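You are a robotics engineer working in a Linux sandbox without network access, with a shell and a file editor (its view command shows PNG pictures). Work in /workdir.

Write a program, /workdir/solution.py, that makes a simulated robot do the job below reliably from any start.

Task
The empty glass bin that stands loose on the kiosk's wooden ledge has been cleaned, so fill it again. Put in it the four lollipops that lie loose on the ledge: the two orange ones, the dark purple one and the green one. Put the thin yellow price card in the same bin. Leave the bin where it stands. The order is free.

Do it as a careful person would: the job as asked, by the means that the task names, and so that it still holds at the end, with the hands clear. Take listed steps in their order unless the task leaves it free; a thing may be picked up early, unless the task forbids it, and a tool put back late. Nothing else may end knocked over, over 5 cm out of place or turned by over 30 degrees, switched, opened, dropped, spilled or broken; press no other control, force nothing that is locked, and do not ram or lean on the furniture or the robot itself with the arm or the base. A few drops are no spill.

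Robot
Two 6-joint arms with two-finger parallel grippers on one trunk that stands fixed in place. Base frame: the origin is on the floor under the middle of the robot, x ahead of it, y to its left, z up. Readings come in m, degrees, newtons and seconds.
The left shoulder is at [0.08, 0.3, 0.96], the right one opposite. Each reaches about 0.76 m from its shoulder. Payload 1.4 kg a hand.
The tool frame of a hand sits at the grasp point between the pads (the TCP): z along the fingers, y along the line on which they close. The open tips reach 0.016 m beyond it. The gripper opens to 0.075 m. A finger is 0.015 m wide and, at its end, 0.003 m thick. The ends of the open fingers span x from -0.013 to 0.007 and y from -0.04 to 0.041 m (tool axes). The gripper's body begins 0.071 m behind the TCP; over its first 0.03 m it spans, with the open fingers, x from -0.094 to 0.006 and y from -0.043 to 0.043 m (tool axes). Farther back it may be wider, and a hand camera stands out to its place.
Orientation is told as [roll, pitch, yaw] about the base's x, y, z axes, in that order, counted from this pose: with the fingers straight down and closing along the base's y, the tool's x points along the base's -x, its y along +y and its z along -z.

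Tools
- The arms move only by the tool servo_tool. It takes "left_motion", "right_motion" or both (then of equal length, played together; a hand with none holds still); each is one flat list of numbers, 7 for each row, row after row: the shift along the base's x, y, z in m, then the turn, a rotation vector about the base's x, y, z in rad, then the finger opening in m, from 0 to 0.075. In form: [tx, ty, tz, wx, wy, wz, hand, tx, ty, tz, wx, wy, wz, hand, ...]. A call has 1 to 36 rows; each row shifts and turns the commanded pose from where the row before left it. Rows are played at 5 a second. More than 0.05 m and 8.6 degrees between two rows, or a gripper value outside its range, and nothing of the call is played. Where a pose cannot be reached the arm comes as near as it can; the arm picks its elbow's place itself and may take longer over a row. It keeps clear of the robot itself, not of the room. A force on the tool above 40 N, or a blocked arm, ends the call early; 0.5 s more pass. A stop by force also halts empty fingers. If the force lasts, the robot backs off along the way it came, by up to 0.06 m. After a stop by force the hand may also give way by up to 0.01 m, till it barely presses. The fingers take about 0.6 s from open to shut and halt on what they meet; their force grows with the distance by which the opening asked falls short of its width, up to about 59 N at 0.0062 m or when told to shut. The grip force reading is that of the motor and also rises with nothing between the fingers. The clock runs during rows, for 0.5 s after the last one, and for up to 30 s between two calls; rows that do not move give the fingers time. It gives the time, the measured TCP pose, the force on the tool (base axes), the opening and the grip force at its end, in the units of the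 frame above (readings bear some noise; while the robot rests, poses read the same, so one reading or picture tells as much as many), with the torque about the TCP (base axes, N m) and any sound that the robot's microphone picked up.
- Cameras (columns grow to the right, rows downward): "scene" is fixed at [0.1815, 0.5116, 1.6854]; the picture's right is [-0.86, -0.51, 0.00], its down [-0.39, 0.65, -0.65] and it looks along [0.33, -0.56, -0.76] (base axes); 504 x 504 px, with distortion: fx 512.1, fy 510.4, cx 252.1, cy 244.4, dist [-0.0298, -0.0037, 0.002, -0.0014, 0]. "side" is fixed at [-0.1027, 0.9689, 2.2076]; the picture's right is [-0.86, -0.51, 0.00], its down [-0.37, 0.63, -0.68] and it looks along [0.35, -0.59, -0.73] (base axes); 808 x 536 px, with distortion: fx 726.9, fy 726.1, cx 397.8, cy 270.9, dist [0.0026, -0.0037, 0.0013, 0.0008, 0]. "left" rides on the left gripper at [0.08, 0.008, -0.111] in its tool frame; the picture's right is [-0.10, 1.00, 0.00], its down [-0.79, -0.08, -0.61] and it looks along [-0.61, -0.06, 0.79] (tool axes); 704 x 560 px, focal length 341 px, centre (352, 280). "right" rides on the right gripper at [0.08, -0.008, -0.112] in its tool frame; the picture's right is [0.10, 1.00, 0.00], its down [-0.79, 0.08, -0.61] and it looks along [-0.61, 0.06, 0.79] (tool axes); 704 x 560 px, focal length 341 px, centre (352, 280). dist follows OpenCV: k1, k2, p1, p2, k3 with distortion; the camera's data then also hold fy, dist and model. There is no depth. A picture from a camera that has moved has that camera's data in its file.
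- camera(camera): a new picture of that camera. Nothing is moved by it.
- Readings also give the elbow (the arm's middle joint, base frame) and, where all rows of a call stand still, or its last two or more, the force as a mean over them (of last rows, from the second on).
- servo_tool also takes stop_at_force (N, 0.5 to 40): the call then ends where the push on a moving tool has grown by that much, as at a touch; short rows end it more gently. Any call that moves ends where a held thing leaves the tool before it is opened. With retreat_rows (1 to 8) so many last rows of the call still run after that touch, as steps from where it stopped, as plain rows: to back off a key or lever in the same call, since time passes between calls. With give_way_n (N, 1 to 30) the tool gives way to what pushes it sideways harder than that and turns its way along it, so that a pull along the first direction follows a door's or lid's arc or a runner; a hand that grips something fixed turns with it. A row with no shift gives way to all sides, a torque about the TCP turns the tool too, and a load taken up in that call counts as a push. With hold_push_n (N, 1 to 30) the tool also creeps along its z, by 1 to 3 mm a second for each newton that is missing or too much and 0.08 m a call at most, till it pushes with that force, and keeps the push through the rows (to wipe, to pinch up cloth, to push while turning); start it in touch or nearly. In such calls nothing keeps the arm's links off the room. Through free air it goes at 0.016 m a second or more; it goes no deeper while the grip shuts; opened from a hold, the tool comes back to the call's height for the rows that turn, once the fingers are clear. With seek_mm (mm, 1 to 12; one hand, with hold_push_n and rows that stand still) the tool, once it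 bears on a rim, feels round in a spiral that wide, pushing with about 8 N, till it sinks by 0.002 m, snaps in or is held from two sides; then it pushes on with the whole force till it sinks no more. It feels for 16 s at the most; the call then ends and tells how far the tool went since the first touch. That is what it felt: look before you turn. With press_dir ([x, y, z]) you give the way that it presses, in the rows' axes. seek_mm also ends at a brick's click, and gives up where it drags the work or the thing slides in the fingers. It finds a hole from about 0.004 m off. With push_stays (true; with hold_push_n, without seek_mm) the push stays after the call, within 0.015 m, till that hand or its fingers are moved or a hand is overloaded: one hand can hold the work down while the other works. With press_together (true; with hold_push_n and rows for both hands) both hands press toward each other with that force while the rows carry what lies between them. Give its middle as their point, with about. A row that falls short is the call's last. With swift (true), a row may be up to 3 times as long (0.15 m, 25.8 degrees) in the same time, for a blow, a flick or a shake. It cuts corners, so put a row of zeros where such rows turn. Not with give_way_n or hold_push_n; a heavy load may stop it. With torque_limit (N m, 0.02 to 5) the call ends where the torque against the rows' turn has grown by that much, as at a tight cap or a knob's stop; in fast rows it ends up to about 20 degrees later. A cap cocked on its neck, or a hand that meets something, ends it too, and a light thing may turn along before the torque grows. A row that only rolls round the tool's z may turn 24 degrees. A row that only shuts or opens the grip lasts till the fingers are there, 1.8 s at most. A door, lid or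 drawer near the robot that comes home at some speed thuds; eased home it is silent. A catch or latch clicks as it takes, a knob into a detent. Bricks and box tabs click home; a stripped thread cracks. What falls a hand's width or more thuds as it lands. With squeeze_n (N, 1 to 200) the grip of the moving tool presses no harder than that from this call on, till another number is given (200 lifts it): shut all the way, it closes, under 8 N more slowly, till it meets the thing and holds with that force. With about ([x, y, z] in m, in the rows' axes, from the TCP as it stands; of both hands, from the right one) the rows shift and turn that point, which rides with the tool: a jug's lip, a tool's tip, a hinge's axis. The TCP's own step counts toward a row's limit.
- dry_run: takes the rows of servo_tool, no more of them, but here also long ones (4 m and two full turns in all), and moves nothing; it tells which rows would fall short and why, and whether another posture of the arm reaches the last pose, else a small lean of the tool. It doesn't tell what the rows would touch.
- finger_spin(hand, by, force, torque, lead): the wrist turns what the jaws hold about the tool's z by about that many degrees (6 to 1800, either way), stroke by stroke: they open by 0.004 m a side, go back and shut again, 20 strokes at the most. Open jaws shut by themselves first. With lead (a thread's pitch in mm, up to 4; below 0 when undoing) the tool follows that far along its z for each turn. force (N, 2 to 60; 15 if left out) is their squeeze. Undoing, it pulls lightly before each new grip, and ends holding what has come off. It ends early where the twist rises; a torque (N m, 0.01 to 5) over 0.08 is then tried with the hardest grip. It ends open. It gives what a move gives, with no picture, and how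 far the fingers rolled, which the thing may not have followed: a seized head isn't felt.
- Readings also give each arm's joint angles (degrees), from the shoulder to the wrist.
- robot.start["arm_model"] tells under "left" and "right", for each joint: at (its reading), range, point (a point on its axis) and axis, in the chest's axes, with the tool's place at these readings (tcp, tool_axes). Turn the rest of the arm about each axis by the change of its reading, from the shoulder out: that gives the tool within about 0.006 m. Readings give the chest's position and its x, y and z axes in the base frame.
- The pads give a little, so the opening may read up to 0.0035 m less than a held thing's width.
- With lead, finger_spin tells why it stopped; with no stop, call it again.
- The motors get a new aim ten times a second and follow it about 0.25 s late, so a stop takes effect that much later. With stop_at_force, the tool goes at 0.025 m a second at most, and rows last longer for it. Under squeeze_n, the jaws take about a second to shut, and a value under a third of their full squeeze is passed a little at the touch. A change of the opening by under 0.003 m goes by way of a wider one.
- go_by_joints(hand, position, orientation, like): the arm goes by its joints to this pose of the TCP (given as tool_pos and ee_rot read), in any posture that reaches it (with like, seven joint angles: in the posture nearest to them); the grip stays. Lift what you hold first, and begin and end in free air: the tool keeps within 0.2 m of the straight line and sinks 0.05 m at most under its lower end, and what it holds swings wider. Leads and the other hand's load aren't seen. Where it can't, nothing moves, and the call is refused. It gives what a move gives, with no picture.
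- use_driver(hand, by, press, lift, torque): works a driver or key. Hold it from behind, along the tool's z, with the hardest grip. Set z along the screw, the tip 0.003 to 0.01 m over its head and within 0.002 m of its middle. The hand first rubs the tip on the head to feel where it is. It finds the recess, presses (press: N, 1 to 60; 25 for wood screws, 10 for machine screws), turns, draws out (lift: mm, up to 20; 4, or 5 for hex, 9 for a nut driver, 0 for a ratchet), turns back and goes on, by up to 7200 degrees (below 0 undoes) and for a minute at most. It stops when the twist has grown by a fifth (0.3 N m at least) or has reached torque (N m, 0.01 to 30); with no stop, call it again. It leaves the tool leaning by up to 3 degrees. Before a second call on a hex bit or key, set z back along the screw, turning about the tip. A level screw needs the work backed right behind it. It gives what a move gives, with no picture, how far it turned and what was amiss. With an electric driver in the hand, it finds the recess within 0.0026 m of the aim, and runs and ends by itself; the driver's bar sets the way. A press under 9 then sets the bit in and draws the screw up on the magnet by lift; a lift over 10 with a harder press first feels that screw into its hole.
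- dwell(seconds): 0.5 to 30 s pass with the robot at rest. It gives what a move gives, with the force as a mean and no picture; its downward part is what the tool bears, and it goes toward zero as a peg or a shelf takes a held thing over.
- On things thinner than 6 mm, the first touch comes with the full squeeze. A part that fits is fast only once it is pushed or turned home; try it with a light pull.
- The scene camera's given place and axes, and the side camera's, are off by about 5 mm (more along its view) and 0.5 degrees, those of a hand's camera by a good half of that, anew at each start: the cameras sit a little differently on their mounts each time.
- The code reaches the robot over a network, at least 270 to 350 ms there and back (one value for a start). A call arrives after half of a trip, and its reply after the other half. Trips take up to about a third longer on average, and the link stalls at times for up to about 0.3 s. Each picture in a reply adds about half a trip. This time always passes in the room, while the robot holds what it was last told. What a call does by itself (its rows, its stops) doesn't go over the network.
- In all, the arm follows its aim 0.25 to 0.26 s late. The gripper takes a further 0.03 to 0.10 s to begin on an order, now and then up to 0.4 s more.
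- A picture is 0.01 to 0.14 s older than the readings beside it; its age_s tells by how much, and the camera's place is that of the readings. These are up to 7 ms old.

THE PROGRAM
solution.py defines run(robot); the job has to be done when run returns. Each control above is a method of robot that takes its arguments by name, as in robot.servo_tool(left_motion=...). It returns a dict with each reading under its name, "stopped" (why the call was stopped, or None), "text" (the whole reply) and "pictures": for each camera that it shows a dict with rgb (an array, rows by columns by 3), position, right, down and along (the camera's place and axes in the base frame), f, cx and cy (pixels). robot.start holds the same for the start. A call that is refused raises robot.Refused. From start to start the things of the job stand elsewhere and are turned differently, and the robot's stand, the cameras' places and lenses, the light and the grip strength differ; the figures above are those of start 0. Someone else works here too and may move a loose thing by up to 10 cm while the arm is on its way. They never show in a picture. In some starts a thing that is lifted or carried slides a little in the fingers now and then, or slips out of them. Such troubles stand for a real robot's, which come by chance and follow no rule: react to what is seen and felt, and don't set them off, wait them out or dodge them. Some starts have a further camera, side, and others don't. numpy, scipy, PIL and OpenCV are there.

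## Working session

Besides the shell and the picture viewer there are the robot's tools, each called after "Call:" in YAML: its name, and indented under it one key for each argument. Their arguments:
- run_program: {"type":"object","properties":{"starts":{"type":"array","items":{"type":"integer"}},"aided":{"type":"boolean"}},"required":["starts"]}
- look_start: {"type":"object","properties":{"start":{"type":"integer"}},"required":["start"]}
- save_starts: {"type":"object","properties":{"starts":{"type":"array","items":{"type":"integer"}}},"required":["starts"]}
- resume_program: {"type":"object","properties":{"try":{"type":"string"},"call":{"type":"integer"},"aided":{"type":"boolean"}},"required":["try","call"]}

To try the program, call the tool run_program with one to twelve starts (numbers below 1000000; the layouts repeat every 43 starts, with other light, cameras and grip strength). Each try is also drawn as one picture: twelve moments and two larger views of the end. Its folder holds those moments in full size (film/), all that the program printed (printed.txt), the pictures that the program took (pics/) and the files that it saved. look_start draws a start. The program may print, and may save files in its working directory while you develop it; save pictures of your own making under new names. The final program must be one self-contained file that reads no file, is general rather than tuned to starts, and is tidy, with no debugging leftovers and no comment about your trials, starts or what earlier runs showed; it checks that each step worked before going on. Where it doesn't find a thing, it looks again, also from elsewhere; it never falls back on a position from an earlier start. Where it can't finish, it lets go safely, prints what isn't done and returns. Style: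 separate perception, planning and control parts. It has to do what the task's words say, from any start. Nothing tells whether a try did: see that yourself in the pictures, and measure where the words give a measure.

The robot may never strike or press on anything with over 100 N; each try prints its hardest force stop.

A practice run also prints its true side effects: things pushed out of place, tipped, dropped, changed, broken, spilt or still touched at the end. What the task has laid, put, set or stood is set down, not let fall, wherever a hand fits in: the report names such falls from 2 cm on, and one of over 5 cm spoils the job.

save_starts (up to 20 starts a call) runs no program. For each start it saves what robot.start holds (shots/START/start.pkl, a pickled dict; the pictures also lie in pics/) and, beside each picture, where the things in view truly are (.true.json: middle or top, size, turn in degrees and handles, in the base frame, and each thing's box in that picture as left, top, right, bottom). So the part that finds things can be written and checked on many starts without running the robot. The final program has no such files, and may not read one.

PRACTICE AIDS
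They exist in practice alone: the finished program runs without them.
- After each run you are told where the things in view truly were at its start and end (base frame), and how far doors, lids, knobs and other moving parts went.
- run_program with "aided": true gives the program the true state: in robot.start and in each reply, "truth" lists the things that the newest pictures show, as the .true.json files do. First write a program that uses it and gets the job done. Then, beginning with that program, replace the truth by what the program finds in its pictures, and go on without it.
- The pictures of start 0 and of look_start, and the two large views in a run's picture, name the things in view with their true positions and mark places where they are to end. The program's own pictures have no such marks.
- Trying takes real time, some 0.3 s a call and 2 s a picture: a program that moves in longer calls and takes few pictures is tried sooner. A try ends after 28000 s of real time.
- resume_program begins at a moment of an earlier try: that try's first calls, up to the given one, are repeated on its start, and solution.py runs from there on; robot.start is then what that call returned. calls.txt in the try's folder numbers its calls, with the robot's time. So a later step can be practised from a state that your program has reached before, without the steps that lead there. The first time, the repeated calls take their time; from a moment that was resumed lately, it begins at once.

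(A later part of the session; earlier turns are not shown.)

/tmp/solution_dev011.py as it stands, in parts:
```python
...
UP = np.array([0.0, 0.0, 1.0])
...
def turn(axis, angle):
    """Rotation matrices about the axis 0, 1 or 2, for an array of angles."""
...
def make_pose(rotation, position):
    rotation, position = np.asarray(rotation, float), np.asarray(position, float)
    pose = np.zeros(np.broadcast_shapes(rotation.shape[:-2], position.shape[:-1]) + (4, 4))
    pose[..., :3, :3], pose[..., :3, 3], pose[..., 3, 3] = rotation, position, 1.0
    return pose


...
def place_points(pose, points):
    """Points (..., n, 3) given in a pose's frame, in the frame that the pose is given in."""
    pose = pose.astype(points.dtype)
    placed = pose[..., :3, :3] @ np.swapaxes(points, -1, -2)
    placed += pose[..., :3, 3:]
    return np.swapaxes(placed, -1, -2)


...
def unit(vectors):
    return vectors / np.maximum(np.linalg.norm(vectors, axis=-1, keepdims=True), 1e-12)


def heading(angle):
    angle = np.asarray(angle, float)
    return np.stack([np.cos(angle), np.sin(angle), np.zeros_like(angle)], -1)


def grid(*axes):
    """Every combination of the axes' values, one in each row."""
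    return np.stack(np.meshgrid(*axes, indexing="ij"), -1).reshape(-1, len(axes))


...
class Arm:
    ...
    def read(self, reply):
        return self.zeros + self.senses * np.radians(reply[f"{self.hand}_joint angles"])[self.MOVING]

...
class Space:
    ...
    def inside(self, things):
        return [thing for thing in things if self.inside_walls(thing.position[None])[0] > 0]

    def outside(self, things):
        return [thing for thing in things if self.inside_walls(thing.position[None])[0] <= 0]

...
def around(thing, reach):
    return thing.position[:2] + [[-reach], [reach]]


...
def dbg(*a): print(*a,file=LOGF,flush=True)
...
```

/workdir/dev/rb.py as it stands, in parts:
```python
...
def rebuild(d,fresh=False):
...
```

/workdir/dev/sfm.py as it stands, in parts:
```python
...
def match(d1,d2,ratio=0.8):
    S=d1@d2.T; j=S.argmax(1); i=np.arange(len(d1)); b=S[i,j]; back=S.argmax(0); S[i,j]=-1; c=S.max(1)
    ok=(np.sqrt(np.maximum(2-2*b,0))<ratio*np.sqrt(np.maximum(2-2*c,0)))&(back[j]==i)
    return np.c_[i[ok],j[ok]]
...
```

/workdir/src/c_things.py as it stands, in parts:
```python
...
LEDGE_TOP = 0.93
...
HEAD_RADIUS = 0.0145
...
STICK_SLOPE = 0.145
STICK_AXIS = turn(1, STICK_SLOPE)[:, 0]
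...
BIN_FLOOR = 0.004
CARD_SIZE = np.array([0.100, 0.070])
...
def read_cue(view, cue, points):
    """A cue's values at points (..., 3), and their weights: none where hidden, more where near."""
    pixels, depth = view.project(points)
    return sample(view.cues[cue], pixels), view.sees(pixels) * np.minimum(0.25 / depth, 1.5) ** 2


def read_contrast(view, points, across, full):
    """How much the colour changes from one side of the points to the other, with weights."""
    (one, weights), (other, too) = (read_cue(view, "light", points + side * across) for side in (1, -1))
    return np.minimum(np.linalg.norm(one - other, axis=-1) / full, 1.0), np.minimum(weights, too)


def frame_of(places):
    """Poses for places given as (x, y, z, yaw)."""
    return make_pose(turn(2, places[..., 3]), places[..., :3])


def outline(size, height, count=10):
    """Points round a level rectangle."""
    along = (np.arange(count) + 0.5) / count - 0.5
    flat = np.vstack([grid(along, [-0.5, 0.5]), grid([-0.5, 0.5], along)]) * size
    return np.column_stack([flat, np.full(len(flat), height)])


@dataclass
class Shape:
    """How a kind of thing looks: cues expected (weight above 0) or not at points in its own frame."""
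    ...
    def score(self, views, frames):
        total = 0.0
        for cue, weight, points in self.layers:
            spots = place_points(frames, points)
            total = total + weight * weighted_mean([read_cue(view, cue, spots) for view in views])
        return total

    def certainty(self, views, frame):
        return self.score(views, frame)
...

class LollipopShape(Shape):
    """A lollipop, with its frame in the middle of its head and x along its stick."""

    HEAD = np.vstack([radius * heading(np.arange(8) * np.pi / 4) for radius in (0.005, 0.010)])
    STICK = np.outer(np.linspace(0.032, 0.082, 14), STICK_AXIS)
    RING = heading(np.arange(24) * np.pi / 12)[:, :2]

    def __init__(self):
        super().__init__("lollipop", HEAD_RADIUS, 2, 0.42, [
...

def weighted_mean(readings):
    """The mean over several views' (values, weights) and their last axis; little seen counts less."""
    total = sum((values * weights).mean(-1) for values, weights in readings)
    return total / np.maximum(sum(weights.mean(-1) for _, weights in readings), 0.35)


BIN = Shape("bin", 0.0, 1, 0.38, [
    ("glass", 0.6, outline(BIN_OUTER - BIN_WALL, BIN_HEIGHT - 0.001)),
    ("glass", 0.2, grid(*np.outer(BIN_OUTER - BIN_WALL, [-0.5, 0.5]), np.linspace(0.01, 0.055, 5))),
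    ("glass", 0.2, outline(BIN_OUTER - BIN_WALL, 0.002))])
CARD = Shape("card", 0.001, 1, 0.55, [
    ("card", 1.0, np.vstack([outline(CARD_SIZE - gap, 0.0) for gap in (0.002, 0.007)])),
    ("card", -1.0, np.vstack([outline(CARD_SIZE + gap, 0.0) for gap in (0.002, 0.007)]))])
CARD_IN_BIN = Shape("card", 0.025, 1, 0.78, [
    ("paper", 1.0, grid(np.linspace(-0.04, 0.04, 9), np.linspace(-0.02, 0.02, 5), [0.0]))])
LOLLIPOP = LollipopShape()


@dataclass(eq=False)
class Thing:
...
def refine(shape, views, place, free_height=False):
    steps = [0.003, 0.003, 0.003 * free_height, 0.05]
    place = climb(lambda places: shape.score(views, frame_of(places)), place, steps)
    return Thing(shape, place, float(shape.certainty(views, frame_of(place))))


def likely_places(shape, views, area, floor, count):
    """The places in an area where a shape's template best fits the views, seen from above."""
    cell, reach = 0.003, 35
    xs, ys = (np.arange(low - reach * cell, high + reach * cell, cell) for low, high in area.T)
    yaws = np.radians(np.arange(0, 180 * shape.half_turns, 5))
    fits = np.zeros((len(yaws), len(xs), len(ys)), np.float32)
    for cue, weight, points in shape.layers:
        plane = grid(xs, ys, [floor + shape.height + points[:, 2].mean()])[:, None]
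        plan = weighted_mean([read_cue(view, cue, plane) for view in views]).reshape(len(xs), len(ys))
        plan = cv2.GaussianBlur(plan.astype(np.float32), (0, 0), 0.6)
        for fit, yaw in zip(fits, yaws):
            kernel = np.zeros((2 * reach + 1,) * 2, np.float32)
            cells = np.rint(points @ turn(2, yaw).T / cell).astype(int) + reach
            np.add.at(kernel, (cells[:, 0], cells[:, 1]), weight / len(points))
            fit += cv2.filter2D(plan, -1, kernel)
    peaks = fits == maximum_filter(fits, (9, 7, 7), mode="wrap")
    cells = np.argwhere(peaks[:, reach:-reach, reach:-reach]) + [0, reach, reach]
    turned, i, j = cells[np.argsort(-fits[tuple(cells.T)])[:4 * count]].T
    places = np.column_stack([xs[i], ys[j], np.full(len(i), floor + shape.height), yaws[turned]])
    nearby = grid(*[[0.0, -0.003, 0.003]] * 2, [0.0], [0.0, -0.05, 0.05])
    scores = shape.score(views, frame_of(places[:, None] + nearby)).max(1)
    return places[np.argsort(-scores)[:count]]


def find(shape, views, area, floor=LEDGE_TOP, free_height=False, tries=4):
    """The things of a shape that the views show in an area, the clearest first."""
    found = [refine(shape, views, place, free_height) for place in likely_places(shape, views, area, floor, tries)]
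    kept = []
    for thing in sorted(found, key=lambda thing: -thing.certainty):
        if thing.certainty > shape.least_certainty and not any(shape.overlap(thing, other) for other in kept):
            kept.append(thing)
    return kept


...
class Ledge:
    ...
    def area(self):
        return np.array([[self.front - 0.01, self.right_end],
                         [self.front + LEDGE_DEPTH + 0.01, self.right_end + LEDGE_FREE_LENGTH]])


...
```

View /workdir/v/m.png

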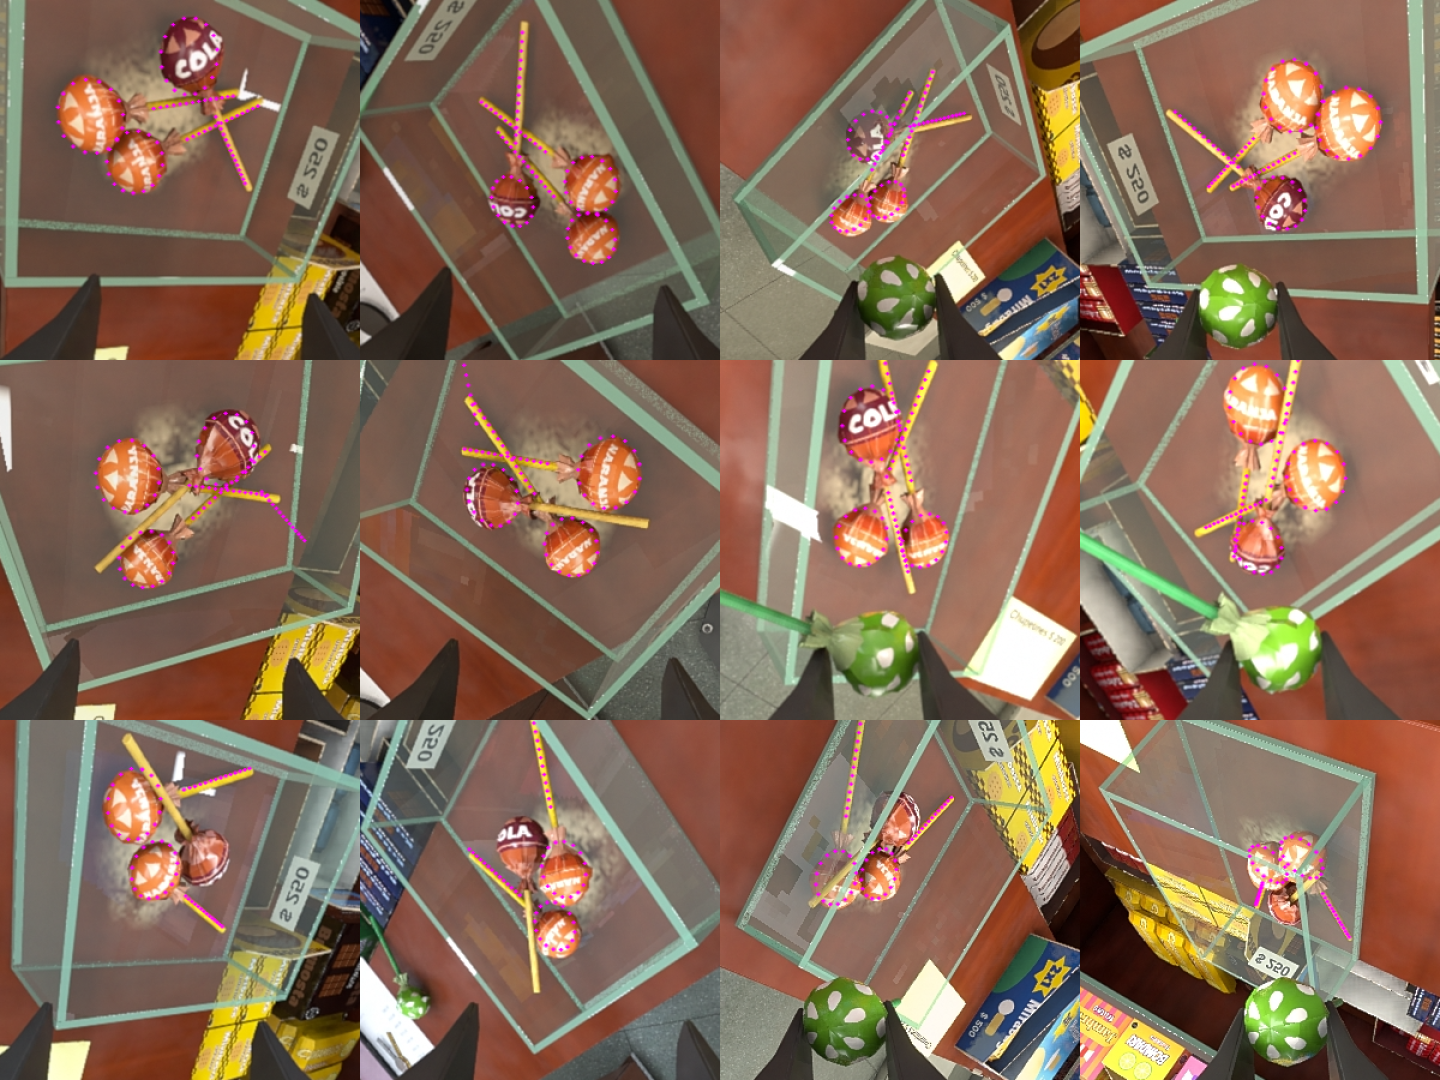

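```bash
cd /workdir; python - <<'E'
import re
p='src/c_things.py'; s=open(p).read()
a=s.index('class LollipopShape(Shape):'); b=s.index('def weighted_mean')
s=s[:a]+'''class CardShape(Shape):
    """A card lying flat: pale within its outline and not outside it."""

    def __init__(self):
        super().__init__("card", 0.001, 1, 0.6, self.bands(0.002, 0.007, 0.012))

    @staticmethod
    def bands(*gaps):
        return [("card", side, np.vstack([outline(CARD_SIZE - side * gap, 0.0) for gap in gaps])) for side in (1, -1)]

    def certainty(self, views, frame):
        """Leaves room for views that disagree by some millimetres."""
        return match(self.bands(0.010), views, frame)


class HeadShape(Shape):
    """A lollipop's head, whichever way its stick points."""

    DISC = np.vstack([radius * heading(np.arange(8) * np.pi / 4) for radius in (0.005, 0.010)])
    RING = heading(np.arange(24) * np.pi / 12)[:, :2]

    def ball(self, views, frames):
        """Over all views: the outline's contrast, arc by arc, and how much of a wrapper shows within it."""
        middle, rims, wrappers = frames[..., None, :3, 3], [], []
        for view in views:
            across = unit(np.cross(middle - view.position, UP))
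            ring = self.RING @ np.concatenate([across, unit(np.cross(across, middle - view.position))], -2)
            rim = read_contrast(view, middle + HEAD_RADIUS * ring, 0.0015 * ring, 0.6)
            rims.append([values.reshape(*values.shape[:-1], 6, 4) for values in rim])
            wrappers.append(read_cue(view, "wrapper", middle + 0.009 * ring))
        return weighted_mean(rims), weighted_mean(wrappers)

    def score(self, views, frames):
        arcs, wrapper = self.ball(views, frames)
        return arcs.mean(-1) + 0.3 * wrapper

    def certainty(self, views, frame):
        """High only with an outline all round and a wrapper's colours within it."""
        arcs, wrapper = self.ball(views, frame)
        return np.sqrt(np.sort(arcs)[:3].mean() * wrapper)

    def overlap(self, one, other):
        return np.linalg.norm((one.position - other.position)[:2]) < 0.022


class LollipopShape(HeadShape):
    """A lollipop lying flat, with its frame in the middle of its head and x along its stick."""

    STICK = np.outer(np.linspace(0.032, 0.082, 14), STICK_AXIS)

    def __init__(self):
        super().__init__("lollipop", HEAD_RADIUS, 2, 0.42, [
            ("print", 0.4, self.DISC), ("print", -0.3, 0.025 * heading(np.linspace(0.8, 5.5, 14))),
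            ("stick", 0.6, self.STICK), ("stick", -0.5, np.vstack([self.STICK + [0, y, 0] for y in (-0.01, 0.01)]))])

    def stick(self, views, frames):
        """Over all views: how much of a stick shows where it should be, and how much beside that."""
        points, on, beside = place_points(frames, self.STICK), [], []
        for view in views:
            aside = 0.007 * unit(np.cross(points - view.position, points - frames[..., None, :3, 3]))
            on.append(read_cue(view, "stick", points))
            beside.append(read_cue(view, "stick", np.concatenate([points + aside, points - aside], -2)))
        return weighted_mean(on), weighted_mean(beside)

    def score(self, views, frames):
        on, beside = self.stick(views, frames)
        return super().score(views, frames) + 0.6 * on - 0.3 * beside

    def certainty(self, views, frame):
        on, beside = self.stick(views, frame)
        return super().certainty(views, frame) * np.sqrt(max(on - beside, 0.0))

    def overlap(self, one, other):
        sticks = place_points(one.frame, self.STICK)[:, None] - place_points(other.frame, self.STICK)
        return np.mean(np.linalg.norm(sticks, axis=-1).min(1) < 0.004) > 0.4 or super().overlap(one, other)


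'''+s[b:]
s=s.replace('''        total = 0.0
        for cue, weight, points in self.layers:
            spots = place_points(frames, points)
            total = total + weight * weighted_mean([read_cue(view, cue, spots) for view in views])
        return total

    def certainty''','''        return match(self.layers, views, frames)

    def certainty''')
a=s.index('def weighted_mean'); b=s.index('BIN = Shape')
wm=s[a:b]; s=s[:a]+s[b:]
s=s.replace('def frame_of(places):',wm+'''def match(layers, views, frames):
    """How well the views show the layers (cue, weight, points) in each of the frames."""
    total = 0.0
    for cue, weight, points in layers:
        spots = place_points(frames, points)
        total = total + weight * weighted_mean([read_cue(view, cue, spots) for view in views])
    return total


def frame_of(places):''')
a=s.index('CARD = Shape("card"'); b=s.index('CARD_IN_BIN =')
s=s[:a]+'CARD = CardShape()\n'+s[b:]
s=s.replace('LOLLIPOP = LollipopShape()','''LOLLIPOP = LollipopShape()
HEAD = HeadShape("lollipop", HEAD_RADIUS, 0, 0.55, [("print", 0.5, HeadShape.DISC), ("wrapper", 0.5, HeadShape.DISC)])''')
s=s.replace("yaws = np.radians(np.arange(0, 180 * shape.half_turns, 5))","yaws = np.radians(np.arange(0, 180 * shape.half_turns or 1, 5))")
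open(p,'w').write(s)
E
cd dev; cat > c6.py <<'E'
from rb import *
import rb
def allfound(shape,views,area,floor=LEDGE_TOP,free=False,tries=4):
    k=shape.least_certainty; shape.least_certainty=0.2; r=find(shape,views,area,floor,free,tries); shape.least_certainty=k; return r
for s in sys.argv[1:]:
    d=s; arms,sp,V=rebuild(d); n=0; print('==',d)
    for l in open(f'/workdir/runs/{d}/dbg.txt'):
        if '] release' in l: n+=1
        m=re.match(r'\[c\d+ p(\d+)\] find (bin|card) (2|12) ',l)
        if not m: continue
        k,c=int(m[1]),int(m[3]); vs=V[k-c:k]
        if m[2]=='bin':
            b=find(BIN,vs,sp.ledge.area)
            if not b: continue
            sp.bin=b[0]; t0=time.time()
            F=sp.inside(allfound(HEAD,vs,around(sp.bin,0.08),LEDGE_TOP+BIN_FLOOR,True,16))
            print(k,c,'n',n,' '.join('%.2f/%d'%(t.certainty,round(t.place[2]*1e3)-948) for t in F[:6]),'%.1fs'%(time.time()-t0))
        else: print(k,c,'   card',['%.2f'%t.certainty for t in sp.outside(allfound(CARD,vs,sp.ledge.area))])
        for v in vs: v.__dict__.pop('cues',None)
E
export OMP_NUM_THREADS=1; (python c6.py 011_start44 011_start45 011_start47 > /tmp/o1 &  python c6.py 011_start51 011_start55 011_start71 > /tmp/o2; wait); paste /tmp/o1 /tmp/o2 | expand -t 76
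```

```text
== 011_start44                                                              == 011_start51
28 12 n 0 0.50/4 0.47/-15 0.46/6 0.44/-15 0.43/2 0.36/-6 3.0s               28 12 n 0 0.47/-9 0.41/10 0.40/-7 0.39/10 0.38/-1 0.36/0 3.0s
28 12    card ['0.98', '0.66', '0.64']                                      28 12    card ['0.95', '0.57', '0.55']
32 2 n 0 0.53/6 0.51/10 0.50/10 0.41/-4 0.41/9 0.28/-2 0.7s                 32 2 n 0 0.51/17 0.46/-1 0.42/-26 0.38/8 0.35/-2 0.30/-5 0.7s
34 2 n 1 0.85/-7 0.43/-8 0.34/2 0.33/-9 0.3s                                34 2 n 1 0.65/3 0.57/-7 0.48/10 0.42/3 0.41/11 0.35/5 0.6s
38 2 n 1 0.88/-1 0.55/6 0.53/11 0.50/16 0.49/4 0.32/-1 0.5s                 38 2 n 1 0.66/1 0.48/6 0.48/9 0.44/9 0.21/5 0.4s
40 2 n 2 0.91/-1 0.38/3 0.31/-2 0.30/-4 0.4s                                40 2 n 2 0.71/2 0.65/3 0.58/-2 0.50/-11 0.49/-8 0.6s
44 2 n 2 0.95/-2 0.66/5 0.64/6 0.59/-8 0.58/-17 0.49/3 0.5s                 44 2 n 2 0.83/0 0.68/-5 0.35/-14 0.4s
46 2 n 3 0.91/-2 0.80/-1 0.61/-10 0.54/1 0.37/8 0.3s                        46 2 n 3 0.80/2 0.80/5 0.70/5 0.55/-10 0.53/-15 0.52/10 0.8s
50 2 n 3 0.89/2 0.87/2 0.82/2 0.69/-7 0.58/8 0.36/14 0.4s                   50 2 n 3 0.85/-1 0.72/18 0.59/2 0.3s
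62 12 n 4 0.85/-1 0.84/-1 0.81/4 0.79/-2 0.63/-8 0.57/-17 2.9s              52 2 n 4 0.87/5 0.86/9 0.79/-3 0.53/-7 0.51/2 0.38/-3 0.3s
62 12    card ['0.98', '0.62']                                              54 2    card ['0.91', '0.43']
74 12 n 4 0.88/1 0.83/2 0.73/3 0.53/4 0.32/0 2.3s                           66 12 n 4 0.77/5 0.73/4 0.73/3 0.68/-9 0.53/19 3.3s
74 12    card ['0.99', '0.61', '0.59']                                      66 12    card ['0.96', '0.61']
76 2    card ['1.00']                                                       68 2    card ['0.99', '0.53']
83 2    card ['0.97', '0.58']                                               76 2    card ['0.67', '0.50']
86 2 n 4 0.89/2 0.87/4 0.80/3 0.79/3 0.78/-1 0.61/-4 0.6s                   88 12 n 4 0.79/5 0.78/0 0.78/1 0.61/-9 0.58/-14 0.56/16 2.6s
88 2 n 5 0.63/-3 0.55/-2 0.45/-8 0.41/-3 0.38/3 0.35/-5 0.5s                88 12    card ['0.94', '0.62', '0.58']
100 12 n 5 0.60/13 0.58/0 0.54/-17 0.51/12 0.47/-17 0.35/2 2.5s             90 2    card ['0.88', '0.41']
100 12    card ['0.65', '0.64']                                             102 12 n 4 0.79/6 0.74/1 0.72/4 0.52/3 0.48/12 0.47/-5 2.9s
== 011_start45                                                              102 12    card ['0.97', '0.65', '0.59']
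28 12 n 0 0.51/-14 0.47/-6 0.46/6 0.45/-11 0.45/8 0.27/7 3.0s               104 2    card ['0.88', '0.43']
28 12    card ['0.85', '0.62', '0.53']                                      116 12 n 4 0.79/3 0.73/1 0.73/2 0.63/-3 0.47/5 2.9s
32 2 n 0 0.85/16 0.50/-8 0.44/12 0.36/-3 0.36/4 0.36/15 0.8s                116 12    card ['0.96', '0.61']
34 2 n 1 0.93/-4 0.48/2 0.48/-14 0.44/14 0.4s                               118 2    card ['0.99', '0.46']
38 2 n 1 0.94/2 0.76/-4 0.51/-12 0.31/4 0.5s                                127 2    card ['0.83']
40 2 n 2 0.95/2 0.95/1 0.66/-13 0.59/-20 0.48/-14 0.47/-8 0.4s              135 2    card ['0.90']
44 2 n 2 0.95/-1 0.88/2 0.87/-11 0.52/-8 0.46/12 0.5s                       147 12 n 4 0.77/0 0.75/2 0.74/6 0.67/-7 0.63/-12 0.59/-13 4.3s
46 2 n 3 0.93/0 0.78/0 0.67/-7 0.48/-8 0.3s                                 147 12    card ['0.94', '0.60', '0.58']
50 2 n 3 0.93/0 0.79/0 0.79/4 0.70/-9 0.41/-9 0.40/-11 0.3s                 149 2    card ['0.89', '0.45']
52 2 n 4 0.96/-3 0.94/-3 0.88/-3 0.47/4 0.35/3 0.4s                         161 12 n 4 0.76/5 0.73/1 0.73/3 0.54/-14 0.53/12 0.50/6 2.6s
54 2    card ['0.98', '0.65']                                               161 12    card ['0.97', '0.64', '0.58']
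62 2    card ['0.96', '0.59']                                               == 011_start55
65 2 n 4 0.98/-2 0.79/5 0.50/4 0.48/-4 0.32/-2 0.4s                         28 12 n 0 0.47/0 0.40/6 0.39/-6 0.37/-1 2.7s
77 12 n 5 0.82/2 0.63/0 0.56/-8 0.55/-7 0.48/14 2.9s                        28 12    card ['0.98', '0.65', '0.64']
77 12    card ['0.62', '0.49']                                              32 2 n 0 0.53/-8 0.42/-11 0.42/4 0.40/3 0.37/-12 0.36/-12 0.3s
89 12 n 5 0.77/5 0.76/2 0.71/3 1.7s                                         34 2 n 1 0.86/2 0.53/-14 0.52/1 0.49/1 0.49/5 0.42/-1 0.5s
89 12    card ['0.57', '0.55']                                              38 2 n 1 0.82/0 0.76/3 0.57/10 0.50/-10 0.46/3 0.43/1 0.3s
101 12 n 5 0.82/-1 0.75/1 0.73/-4 0.65/-10 2.4s                             40 2 n 2 0.91/0 0.64/0 0.53/-12 0.53/-4 0.47/13 0.43/-9 0.3s
101 12    card ['0.63', '0.53']                                             44 2 n 2 0.92/2 0.78/11 0.52/-2 0.46/0 0.3s
== 011_start47                                                              46 2 n 3 0.87/2 0.77/-2 0.69/0 0.55/-16 0.44/6 0.43/-13 0.3s
28 12 n 0 0.46/-2 0.46/-16 0.45/13 0.44/-14 0.43/6 0.40/12 3.8s             50 2 n 3 0.92/1 0.88/1 0.86/2 0.58/4 0.56/-11 0.51/-2 0.5s
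28 12    card ['0.99', '0.58', '0.56']                                      52 2 n 4 0.94/3 0.85/11 0.85/5 0.71/-4 0.64/1 0.35/7 0.4s
32 2 n 0 0.53/-3 0.49/4 0.43/-4 0.42/4 0.39/-2 0.39/-20 0.6s                64 12 n 4 0.82/1 0.81/3 0.78/0 0.66/2 0.51/8 0.45/3 2.5s
34 2 n 1 0.85/-2 0.55/-11 0.52/1 0.41/-12 0.39/-1 0.37/1 0.8s               64 12    card ['0.99', '0.64']
38 2 n 1 0.95/-2 0.57/6 0.36/3 0.26/-2 0.21/-3 0.4s                         76 12 n 4 0.85/5 0.79/10 0.77/0 0.53/23 2.2s
40 2 n 2 0.95/3 0.93/1 0.81/-3 0.61/-2 0.54/-3 0.54/-11 0.7s                76 12    card ['0.99', '0.68', '0.58']
44 2 n 2 0.95/-1 0.94/-2 0.76/-7 0.56/5 0.37/-13 0.32/-10 0.6s              78 2    card ['1.00']
46 2 n 3 0.95/-1 0.95/-1 0.92/-1 0.72/-6 0.60/0 0.44/-7 0.5s                85 2    card ['1.00']
50 2 n 3 0.90/-2 0.78/5 0.78/-11 0.73/4 0.26/-14 0.5s                       97 12 n 4 0.86/2 0.80/2 0.77/2 0.74/10 0.57/-4 2.1s
62 12 n 4 0.86/0 0.84/0 0.82/-1 0.79/-1 0.58/-8 0.48/-5 2.4s                97 12    card ['0.99', '0.64', '0.63']
62 12    card ['0.97', '0.61', '0.58']                                      99 2    card ['0.98']
74 12 n 4 0.83/0 0.75/-3 0.71/-10 0.68/1 0.61/-7 0.53/-14 3.6s              105 2    card ['1.00']
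74 12    card ['0.97', '0.62', '0.61']                                      112 2    card ['1.00', '0.54']
76 2    card ['0.99']                                                       120 2    card ['1.00', '0.52']
85 2    card ['0.97', '0.67']                                               127 2    card ['1.00']
88 2 n 4 0.89/-1 0.86/-1 0.83/-3 0.77/-2 0.4s                               139 12 n 4 0.80/3 0.76/1 0.66/-2 2.3s
90 2 n 5 0.81/-1 0.73/2 0.53/-10 0.47/-2 0.35/26 0.7s                       139 12    card ['0.98', '0.64']
102 12 n 5 0.75/-1 0.52/-7 0.45/2 0.44/14 2.5s                              141 2    card ['0.98']
102 12    card ['0.64', '0.56']                                             149 2    card ['1.00']
                                                                            156 2    card ['1.00']
                                                                            164 2    card ['1.00']
                                                                            176 12 n 4 0.85/4 0.80/4 0.78/7 0.75/9 0.49/11 2.3s
                                                                            176 12    card ['0.99', '0.71', '0.60']
                                                                            178 2    card ['0.99']
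                                                                            184 2    card ['1.00']
                                                                            191 2    card ['1.00']
                                                                            198 2    card ['0.99']
                                                                            205 2    card ['1.00']
                                                                            217 12 n 4 0.85/3 0.81/1 0.75/1 0.65/-1 0.60/-15 3.0s
                                                                            217 12    card ['0.99', '0.67', '0.64']
                                                                            == 011_start71
                                                                            28 12 n 0 0.49/-6 0.46/-16 0.45/0 0.42/-15 0.40/-4 0.38/3 3.0s
                                                                            28 12    card ['0.87', '0.64', '0.46']
                                                                            32 2 n 0 0.51/1 0.50/4 0.40/-10 0.28/-7 0.4s
                                                                            34 2 n 1 0.85/5 0.49/-9 0.43/6 0.40/1 0.39/-9 0.2s
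                                                                            38 2 n 1 0.87/3 0.34/17 0.29/4 0.27/2 0.23/-3 0.2s
                                                                            40 2 n 2 0.89/5 0.54/12 0.46/-10 0.2s
                                                                            44 2 n 2 0.88/5 0.53/-13 0.45/0 0.42/3 0.4s
                                                                            46 2 n 3 0.94/7 0.84/5 0.39/-5 0.3s
                                                                            50 2 n 3 0.86/3 0.78/4 0.66/-2 0.65/8 0.43/4 0.35/-9 0.7s
                                                                            52 2 n 4 0.93/1 0.91/2 0.58/-4 0.40/-8 0.5s
                                                                            64 12 n 4 0.86/3 0.85/0 0.78/1 0.67/-5 0.57/-16 2.2s
                                                                            64 12    card ['0.89', '0.62', '0.55']
                                                                            76 12 n 4 0.89/6 0.83/2 0.70/1 0.54/-16 1.9s
                                                                            76 12    card ['0.93', '0.64', '0.63']
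                                                                            78 2    card ['0.98']
                                                                            85 2    card ['0.96', '0.55']
                                                                            88 2 n 4 0.91/1 0.91/2 0.57/-6 0.43/-12 0.43/5 0.5s
                                                                            90 2 n 5 0.95/3 0.91/0 0.46/12 0.44/11 0.43/9 0.37/5 0.3s
                                                                            102 12 n 5 0.89/4 0.87/5 0.74/1 0.43/5 2.5s
                                                                            102 12    card ['0.65', '0.47']
```

```bash
cd /workdir; python - <<'E'
p='src/c_things.py'; s=open(p).read()
a=s.index('class CardShape(Shape):'); b=s.index('BIN = Shape')
s=s[:a]+'''class CardShape(Shape):
    """A card lying flat: pale within its outline and not outside it."""

    def __init__(self):
        super().__init__("card", 0.001, 1, 0.55, [
            ("card", side, np.vstack([outline(CARD_SIZE - side * gap, 0.0) for gap in (0.002, 0.007, 0.012)]))
            for side in (1, -1)])

    def certainty(self, views, frame):
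        """High only if all sides show, with room for views that disagree by some millimetres."""
        within, without = (place_points(frame, outline(CARD_SIZE + gap, 0.0)).reshape(4, -1, 3) for gap in (-0.01, 0.01))
        sides = [weighted_mean([read_cue(view, "card", band) for view in views]) for band in (within, without)]
        return np.sort(sides[0] - sides[1])[:3].mean()


class LollipopShape(Shape):
    """A lollipop, with its frame in the middle of its head and its stick toward x, sloping down."""

    DISC = np.vstack([radius * heading(np.arange(8) * np.pi / 4) for radius in (0.005, 0.010)])
    RING = heading(np.arange(24) * np.pi / 12)[:, :2]

    def __init__(self, stick_slope):
        self.sloping = make_pose(turn(1, stick_slope), np.zeros(3))
        self.stick = np.outer(np.linspace(0.032, 0.082, 14), self.sloping[:3, 0])
        super().__init__("lollipop", HEAD_RADIUS, 2, 0.42, [
            ("print", 0.4, self.DISC), ("print", -0.3, 0.025 * heading(np.linspace(0.8, 5.5, 14))),
            ("stick", 0.6, self.stick), ("stick", -0.5, np.vstack([self.stick + [0, y, 0] for y in (-0.01, 0.01)]))])

    def readings(self, views, frames):
        """For each view: the ball's outline, the colours within it, the stick and what lies beside that."""
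        middle, stick = frames[..., None, :3, 3], place_points(frames, self.stick)
        for view in views:
            across = unit(np.cross(middle - view.position, UP))
            ring = self.RING @ np.concatenate([across, unit(np.cross(across, middle - view.position))], -2)
            aside = 0.007 * unit(np.cross(stick - view.position, stick - middle))
            yield (read_contrast(view, middle + HEAD_RADIUS * ring, 0.0015 * ring, 0.6),
                   read_cue(view, "wrapper", middle + 0.009 * ring), read_cue(view, "stick", stick),
                   read_cue(view, "stick", np.concatenate([stick + aside, stick - aside], -2)))

    def score(self, views, frames):
        rim, wrapper, stick, beside = map(weighted_mean, zip(*self.readings(views, frames)))
        return rim + 0.3 * wrapper + 0.6 * stick - 0.3 * beside

    def certainty(self, views, frame):
        """High only with an outline all round, a wrapper's colours within it and a stick that stands out."""
        rims, *others = zip(*self.readings(views, frame))
        wrapper, stick, beside = map(weighted_mean, others)
        arcs = weighted_mean([(values.reshape(6, 4), weights.reshape(6, 4)) for values, weights in rims])
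        return np.sqrt(np.sort(arcs)[:3].mean() * max(stick - beside, 0.0) * wrapper)

    def overlap(self, one, other):
        first, second = (place_points(thing.frame, thing.shape.stick)[:, :2] for thing in (one, other))
        shared = np.mean(np.linalg.norm(first[:, None] - second, axis=-1).min(1) < 0.004)
        return shared > 0.4 or np.linalg.norm(one.position - other.position) < 0.024


'''+s[b:]
a=s.index('LOLLIPOP = LollipopShape()'); b=s.index('@dataclass(eq=False)')
s=s[:a]+'''LOLLIPOP = LollipopShape(STICK_SLOPE)
PILED_LOLLIPOPS = [LOLLIPOP, LollipopShape(-0.1), LollipopShape(-0.35)]


'''+s[b:]
s=s.replace("180 * shape.half_turns or 1, 5","180 * shape.half_turns, 5")
s=s.replace('''    """Points round a level rectangle."""
    along = (np.arange(count) + 0.5) / count - 0.5
    flat = np.vstack([grid(along, [-0.5, 0.5]), grid([-0.5, 0.5], along)]) * size''','''    """Points round a level rectangle, side after side."""
    side_by_side = grid([-0.5, 0.5], (np.arange(count) + 0.5) / count - 0.5)
    flat = np.vstack([side_by_side, side_by_side[:, ::-1]]) * size''')
a=s.index('def match(layers'); b=s.index('def frame_of')
s=s[:a]+s[b:]
s=s.replace('''        return match(self.layers, views, frames)
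''','''        total = 0.0
        for cue, weight, points in self.layers:
            spots = place_points(frames, points)
            total = total + weight * weighted_mean([read_cue(view, cue, spots) for view in views])
        return total
''')
a=s.index('def find(shape'); b=s.index('@dataclass\nclass Ledge')
s=s[:a]+'''def distinct(things):
    """The things that are certain enough, the clearest first, and each only once."""
    kept = []
    for thing in sorted(things, key=lambda thing: -thing.certainty):
        if thing.certainty > thing.shape.least_certainty and not any(thing.shape.overlap(thing, other) for other in kept):
            kept.append(thing)
    return kept


def find(shape, views, area, floor=LEDGE_TOP, free_height=False, tries=4):
    """The things of a shape that the views show in an area."""
    return distinct(refine(shape, views, place, free_height) for place in likely_places(shape, views, area, floor, tries))


'''+s[b:]
open(p,'w').write(s)
E
cd dev; sed -i 's/F=sp.inside(allfound(HEAD,vs,around(sp.bin,0.08),LEDGE_TOP+BIN_FLOOR,True,16))/F=sp.inside(distinct(t for sh in PILED_LOLLIPOPS for t in find(sh,vs,around(sp.bin,0.08),LEDGE_TOP+BIN_FLOOR,True,8)))/; s/.%.2f\/%d.%(t.certainty,round(t.place\[2\]\*1e3)-948)/"%.2f%s%d"%(t.certainty,"_-^"[[x is t.shape for x in PILED_LOLLIPOPS].index(True)],abs(round(t.place[2]*1e3)-948))/' c6.py
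export OMP_NUM_THREADS=1; (python c6.py 011_start44 011_start45 011_start47 > /tmp/o1 &  python c6.py 011_start51 011_start55 011_start71 > /tmp/o2; wait); cat /tmp/o1 /tmp/o2 | grep -v card | awk '/==/{printf "\n%s\n",$0;next}{$NF="";printf "%s| ",$0}'; echo;  cat /tmp/o1 /tmp/o2 | grep -E "card|==" | tr -d "',[]" | awk '/==/{printf "\n%s: ",$2;next}{$1="";$3="";printf "%s|",$0}'
```

```text
== 011_start44
28 12 n 0 | 32 2 n 0 | 34 2 n 1 0.92_2 | 38 2 n 1 0.88_1 | 40 2 n 2 0.93_2 0.90_1 | 44 2 n 2 0.95_2 0.94_2 0.66_0 | 46 2 n 3 0.88_3 0.82_4 0.81_5 | 50 2 n 3 0.76_3 0.74_3 0.59_2 | 62 12 n 4 0.71_1 0.65-3 0.62_0 0.44_1 | 74 12 n 4 0.71_0 0.60_5 0.54-2 | 86 2 n 4 0.70_3 0.69_5 0.69-2 0.54_2 | 88 2 n 5 0.43^11 | 100 12 n 5 | 
== 011_start45
28 12 n 0 | 32 2 n 0 | 34 2 n 1 0.92_4 | 38 2 n 1 0.94_2 | 40 2 n 2 0.95_2 0.81_1 | 44 2 n 2 0.88_2 0.84_1 | 46 2 n 3 0.84_0 0.78_2 0.71_3 | 50 2 n 3 0.91_1 0.84_0 0.69-5 | 52 2 n 4 0.85_3 0.82_3 0.74_1 0.65_1 | 65 2 n 4 0.81_2 0.68_2 0.65-6 0.56_14 | 77 12 n 5 0.69_2 0.43-8 | 89 12 n 5 0.62_1 0.43_5 0.43_3 | 101 12 n 5 0.65_1 0.51_3 0.47_1 | 
== 011_start47
28 12 n 0 | 32 2 n 0 | 34 2 n 1 0.85_2 | 38 2 n 1 0.95_1 | 40 2 n 2 0.88_3 0.83_5 | 44 2 n 2 0.88_0 0.87_0 | 46 2 n 3 0.89-1 0.85_1 0.75_0 | 50 2 n 3 0.84_1 0.77_0 0.68_1 | 62 12 n 4 0.67_0 0.63-4 0.55_1 0.50-4 | 74 12 n 4 0.63_0 0.51-3 | 88 2 n 4 0.67-1 0.64_2 0.62-2 0.59_3 | 90 2 n 5 0.44^1 | 102 12 n 5 | 
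== 011_start51
28 12 n 0 | 32 2 n 0 | 34 2 n 1 0.61_3 | 38 2 n 1 0.59_1 | 40 2 n 2 0.65_2 0.59_2 | 44 2 n 2 0.70_1 0.65_2 | 46 2 n 3 0.76_3 0.75_2 0.72_3 | 50 2 n 3 0.83_3 0.78_9 0.50_4 | 52 2 n 4 0.80_5 0.77_6 0.69_2 0.55_1 | 66 12 n 4 0.65_2 0.59_1 0.57_3 0.56_1 | 88 12 n 4 0.68_0 0.63_0 0.51_4 | 102 12 n 4 0.65_2 0.57_2 0.54_1 0.52_1 | 116 12 n 4 0.67_2 0.61_1 0.59_0 0.55_2 | 147 12 n 4 0.65_0 0.62_0 0.48_4 | 161 12 n 4 0.64_1 0.58_1 0.55_0 0.51_1 | 
== 011_start55
28 12 n 0 | 32 2 n 0 | 34 2 n 1 0.86_2 | 38 2 n 1 0.74_0 | 40 2 n 2 0.90_0 0.87_2 | 44 2 n 2 0.82_1 0.62_2 0.52-10 | 46 2 n 3 0.88_2 0.86_0 | 50 2 n 3 0.87_1 0.85_2 0.69_4 | 52 2 n 4 0.86_4 0.78_11 0.75_3 0.66_5 | 64 12 n 4 0.64_1 0.54_3 0.54_2 0.51_7 | 76 12 n 4 0.65_2 0.63_10 0.57_7 0.53_5 | 97 12 n 4 0.65_2 0.62_1 0.48-8 0.43^9 | 139 12 n 4 0.61_2 0.56_0 0.53_9 0.53_2 | 176 12 n 4 0.63_3 0.59_9 0.57_7 0.54_1 | 217 12 n 4 0.64_3 0.62_1 0.58_9 0.55_5 | 
== 011_start71
28 12 n 0 | 32 2 n 0 | 34 2 n 1 0.85_5 | 38 2 n 1 0.81_3 | 40 2 n 2 0.94_7 0.89_5 | 44 2 n 2 0.94_3 0.88_2 | 46 2 n 3 0.92_5 0.91_5 0.80-6 | 50 2 n 3 0.82_3 0.57_2 0.43^2 | 52 2 n 4 0.86_1 0.75_1 0.72_1 0.69^6 | 64 12 n 4 0.80_0 0.77_1 0.67^4 0.59_0 | 76 12 n 4 0.78_1 0.76_0 0.56^2 0.49_0 | 88 2 n 4 0.87_2 0.79_1 0.78-2 0.54_1 | 90 2 n 5 0.78_3 0.61_9 0.48_9 | 102 12 n 5 0.76_2 0.46^0 | 

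011_start44:  12  0.98 0.52 0.46| 12  0.97 0.49| 12  0.99 0.47 0.43| 2  0.99| 2  0.96 0.50| 12  0.53 0.48|
011_start45:  12  0.82 0.49 0.35| 2  0.97 0.51| 2  0.95 0.41| 12  0.52 0.23| 12  0.46 0.39| 12  0.50 0.34|
011_start47:  12  0.99 0.45 0.32| 12  0.97 0.49 0.32| 12  0.97 0.44 0.42| 2  0.99| 2  0.96 0.54| 12  0.50 0.29|
011_start51:  12  0.95 0.45 0.41| 2  0.89 0.34| 12  0.95 0.49| 2  0.98 0.47| 2  0.61 0.44| 12  0.93 0.45 0.42| 2  0.85 0.32| 12  0.97 0.52 0.43| 2  0.84 0.34| 12  0.96 0.49| 2  0.98 0.37| 2  0.80| 2  0.88| 12  0.93 0.46 0.40| 2  0.88 0.37| 12  0.96 0.52 0.43|
011_start55:  12  0.98 0.52 0.48| 12  0.99 0.51| 12  0.98 0.52 0.45| 2  0.99| 2  0.99| 12  0.99 0.50 0.49| 2  0.98| 2  0.99| 2  0.99 0.48| 2  0.99 0.48| 2  0.99| 12  0.98 0.53| 2  0.98| 2  1.00| 2  1.00| 2  0.99| 12  0.98 0.53 0.41| 2  0.99| 2  1.00| 2  1.00| 2  0.99| 2  1.00| 12  0.99 0.52 0.51|
011_start71:  12  0.85 0.53| 12  0.85 0.53 0.32| 12  0.92 0.55 0.45| 2  0.98| 2  0.94 0.45| 12  0.53 0.22|
```

```bash
cd /workdir/dev; cat > c7.py <<'E'
from rb import *
for d,ks,g in (('011_start51',list(range(9,17))+list(range(23,29))+[53,54,67,68,75,76],[0.585,-0.161,0.931,1.5]),('011_start71',list(range(9,17))+list(range(23,29)),[0.58,-0.218,0.931,1.45])):
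  arms,sp,V=rebuild(d); print(d,[(a.errors[6:9]*1e3).round(0) for a in arms.values()],[(a.errors[12:15]*1e3).round(1) for a in arms.values()])
  for k in ks:
    v=V[k-1]; t=refine(CARD,[v],np.array(g))
    if t.certainty>0.6: print(k,v.arm.hand,((t.place-g)*[1e3,1e3,1e3,57.3]).round(1),'%.2f'%t.certainty,np.degrees(v.joints).round(0),(v.wobble*np.r_[[1e3]*3,[57.3]*3]).round(1))
E
OMP_NUM_THREADS=1 python c7.py
```

```text
011_start51 [array([ 8.,  4., -1.]), array([-8., -4.,  1.])] [array([-1.2, -1.8, -4.3]), array([-0.4,  0.7, -3.8])]
9 right [-3.   1.5  0.   0. ] 0.85 [13. 16. 48. 83.  1.  3.] [ 0.1  0.2  0.4  0.  -0.1  0. ]
10 right [-2.6  1.1  0.   0.4] 0.90 [20. 25. 35. 75. 11. 17.] [-0.3 -0.2 -0.1  0.1  0.   0. ]
11 right [-3.8  1.5  0.   0.4] 0.63 [ 29.  28.  37.  70.  10. -49.] [ 0.4 -0.1  0.2  0.  -0.  -0.1]
12 right [-3.4  1.5  0.   0. ] 0.98 [35. 30. 29. 74.  3.  4.] [ 0.6 -0.5  0.2 -0.  -0.1 -0.2]
13 right [-1.5  0.8  0.   0.4] 0.72 [21. 31. 33. 65. -2. 67.] [-0.5  0.6 -0.4 -0.   0.1  0.1]
15 right [-4.5  1.1  0.  -0.4] 0.67 [ 39. -16. 100.  31.  37.  26.] [-0.1 -0.2 -0.2  0.  -0.  -0. ]
16 right [-3.  -0.4  0.   0.4] 0.69 [ 22. -50. 152. -21.  17.  86.] [-0.   0.3  0.4 -0.  -0.1  0. ]
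23 right [ 0.4 -4.1  0.   0. ] 0.66 [ 8. 39. 28. 74. 12. 99.] [0. 0. 0. 0. 0. 0.]
24 right [-0.4 -0.8  0.   0. ] 1.00 [ 16.  42.  22.  74.  10. 101.] [0. 0. 0. 0. 0. 0.]
25 right [-0.4 -1.9  0.   0.4] 0.61 [ 25.  42.  24.  68.  12. 102.] [0. 0. 0. 0. 0. 0.]
27 right [-3.8 -0.8  0.   0. ] 0.86 [  23.   40.   28.   72.   -3. -101.] [0. 0. 0. 0. 0. 0.]
28 right [-3.  -1.5  0.   0. ] 0.96 [ 18.  36.  32.  70.   3. -90.] [0. 0. 0. 0. 0. 0.]
53 right [ 0.  -4.5  0.   0. ] 0.99 [10. 34. 36. 76.  7. 99.] [0. 0. 0. 0. 0. 0.]
54 right [-5.3  0.8  0.   0.4] 1.00 [  21.   33.   36.   77.   -3. -102.] [0. 0. 0. 0. 0. 0.]
67 right [-0.8 -1.9  0.   0. ] 0.99 [ 10.  33.  37.  75.   7. 100.] [0. 0. 0. 0. 0. 0.]
68 right [-5.6  1.5  0.   0.4] 0.99 [  20.   31.   38.   77.   -3. -104.] [0. 0. 0. 0. 0. 0.]
75 right [ 2.6 -3.8  0.  -0.4] 1.00 [10. 32. 42. 73.  5. 99.] [0. 0. 0. 0. 0. 0.]
76 right [-3.   1.9  0.   0. ] 1.00 [  21.   32.   33.   81.   -3. -104.] [0. 0. 0. 0. 0. 0.]
011_start71 [array([-6.,  4.,  2.]), array([ 6., -4., -2.])] [array([ 0.9,  1.5, -1.2]), array([ 1.8, -2.3, -1.2])]
9 right [3. 0. 0. 0.] 0.93 [13. 16. 47. 83.  1.  3.] [-0.1 -0.1  0.2  0.1 -0.1 -0. ]
10 right [ 3.7  0.4  0.  -0.4] 0.99 [20. 25. 34. 75. 11. 17.] [ 0.1 -0.1 -0.1  0.1  0.  -0. ]
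11 right [ 3.7  0.   0.  -0.7] 0.67 [ 29.  28.  37.  70.  10. -49.] [ 0.1 -0.4  0.1  0.   0.  -0.1]
12 right [ 3.   0.8  0.  -0.4] 0.66 [35. 30. 30. 74.  3.  4.] [ 0.6 -0.3  0.1 -0.1 -0.1 -0.1]
13 right [ 3.7  0.4  0.  -0.4] 0.67 [21. 31. 33. 65. -2. 67.] [-0.5  0.3 -0.2 -0.1  0.1  0.2]
15 right [-1.1  1.1  0.  -0.7] 0.75 [ 39. -16. 101.  30.  37.  26.] [-0.1 -0.2 -0.1  0.   0.  -0. ]
16 right [-0.8  0.4  0.  -0.7] 0.73 [ 22. -50. 152. -21.  17.  86.] [ 0.   0.3  0.3 -0.  -0.   0. ]
24 right [ 6.4  0.   0.  -0.4] 1.00 [ 12.  40.  25.  74.   8. 102.] [0. 0. 0. 0. 0. 0.]
25 right [ 6.7  0.   0.  -1.8] 0.60 [ 22.  41.  23.  70.  11. 105.] [0. 0. 0. 0. 0. 0.]
27 right [ 4.9 -1.9  0.  -0.4] 0.71 [  20.   39.   28.   74.   -4. -103.] [0. 0. 0. 0. 0. 0.]
28 right [ 4.9 -2.6  0.  -0.7] 0.88 [ 14.  38.  27.  75.  -0. -94.] [0. 0. 0. 0. 0. 0.]
```

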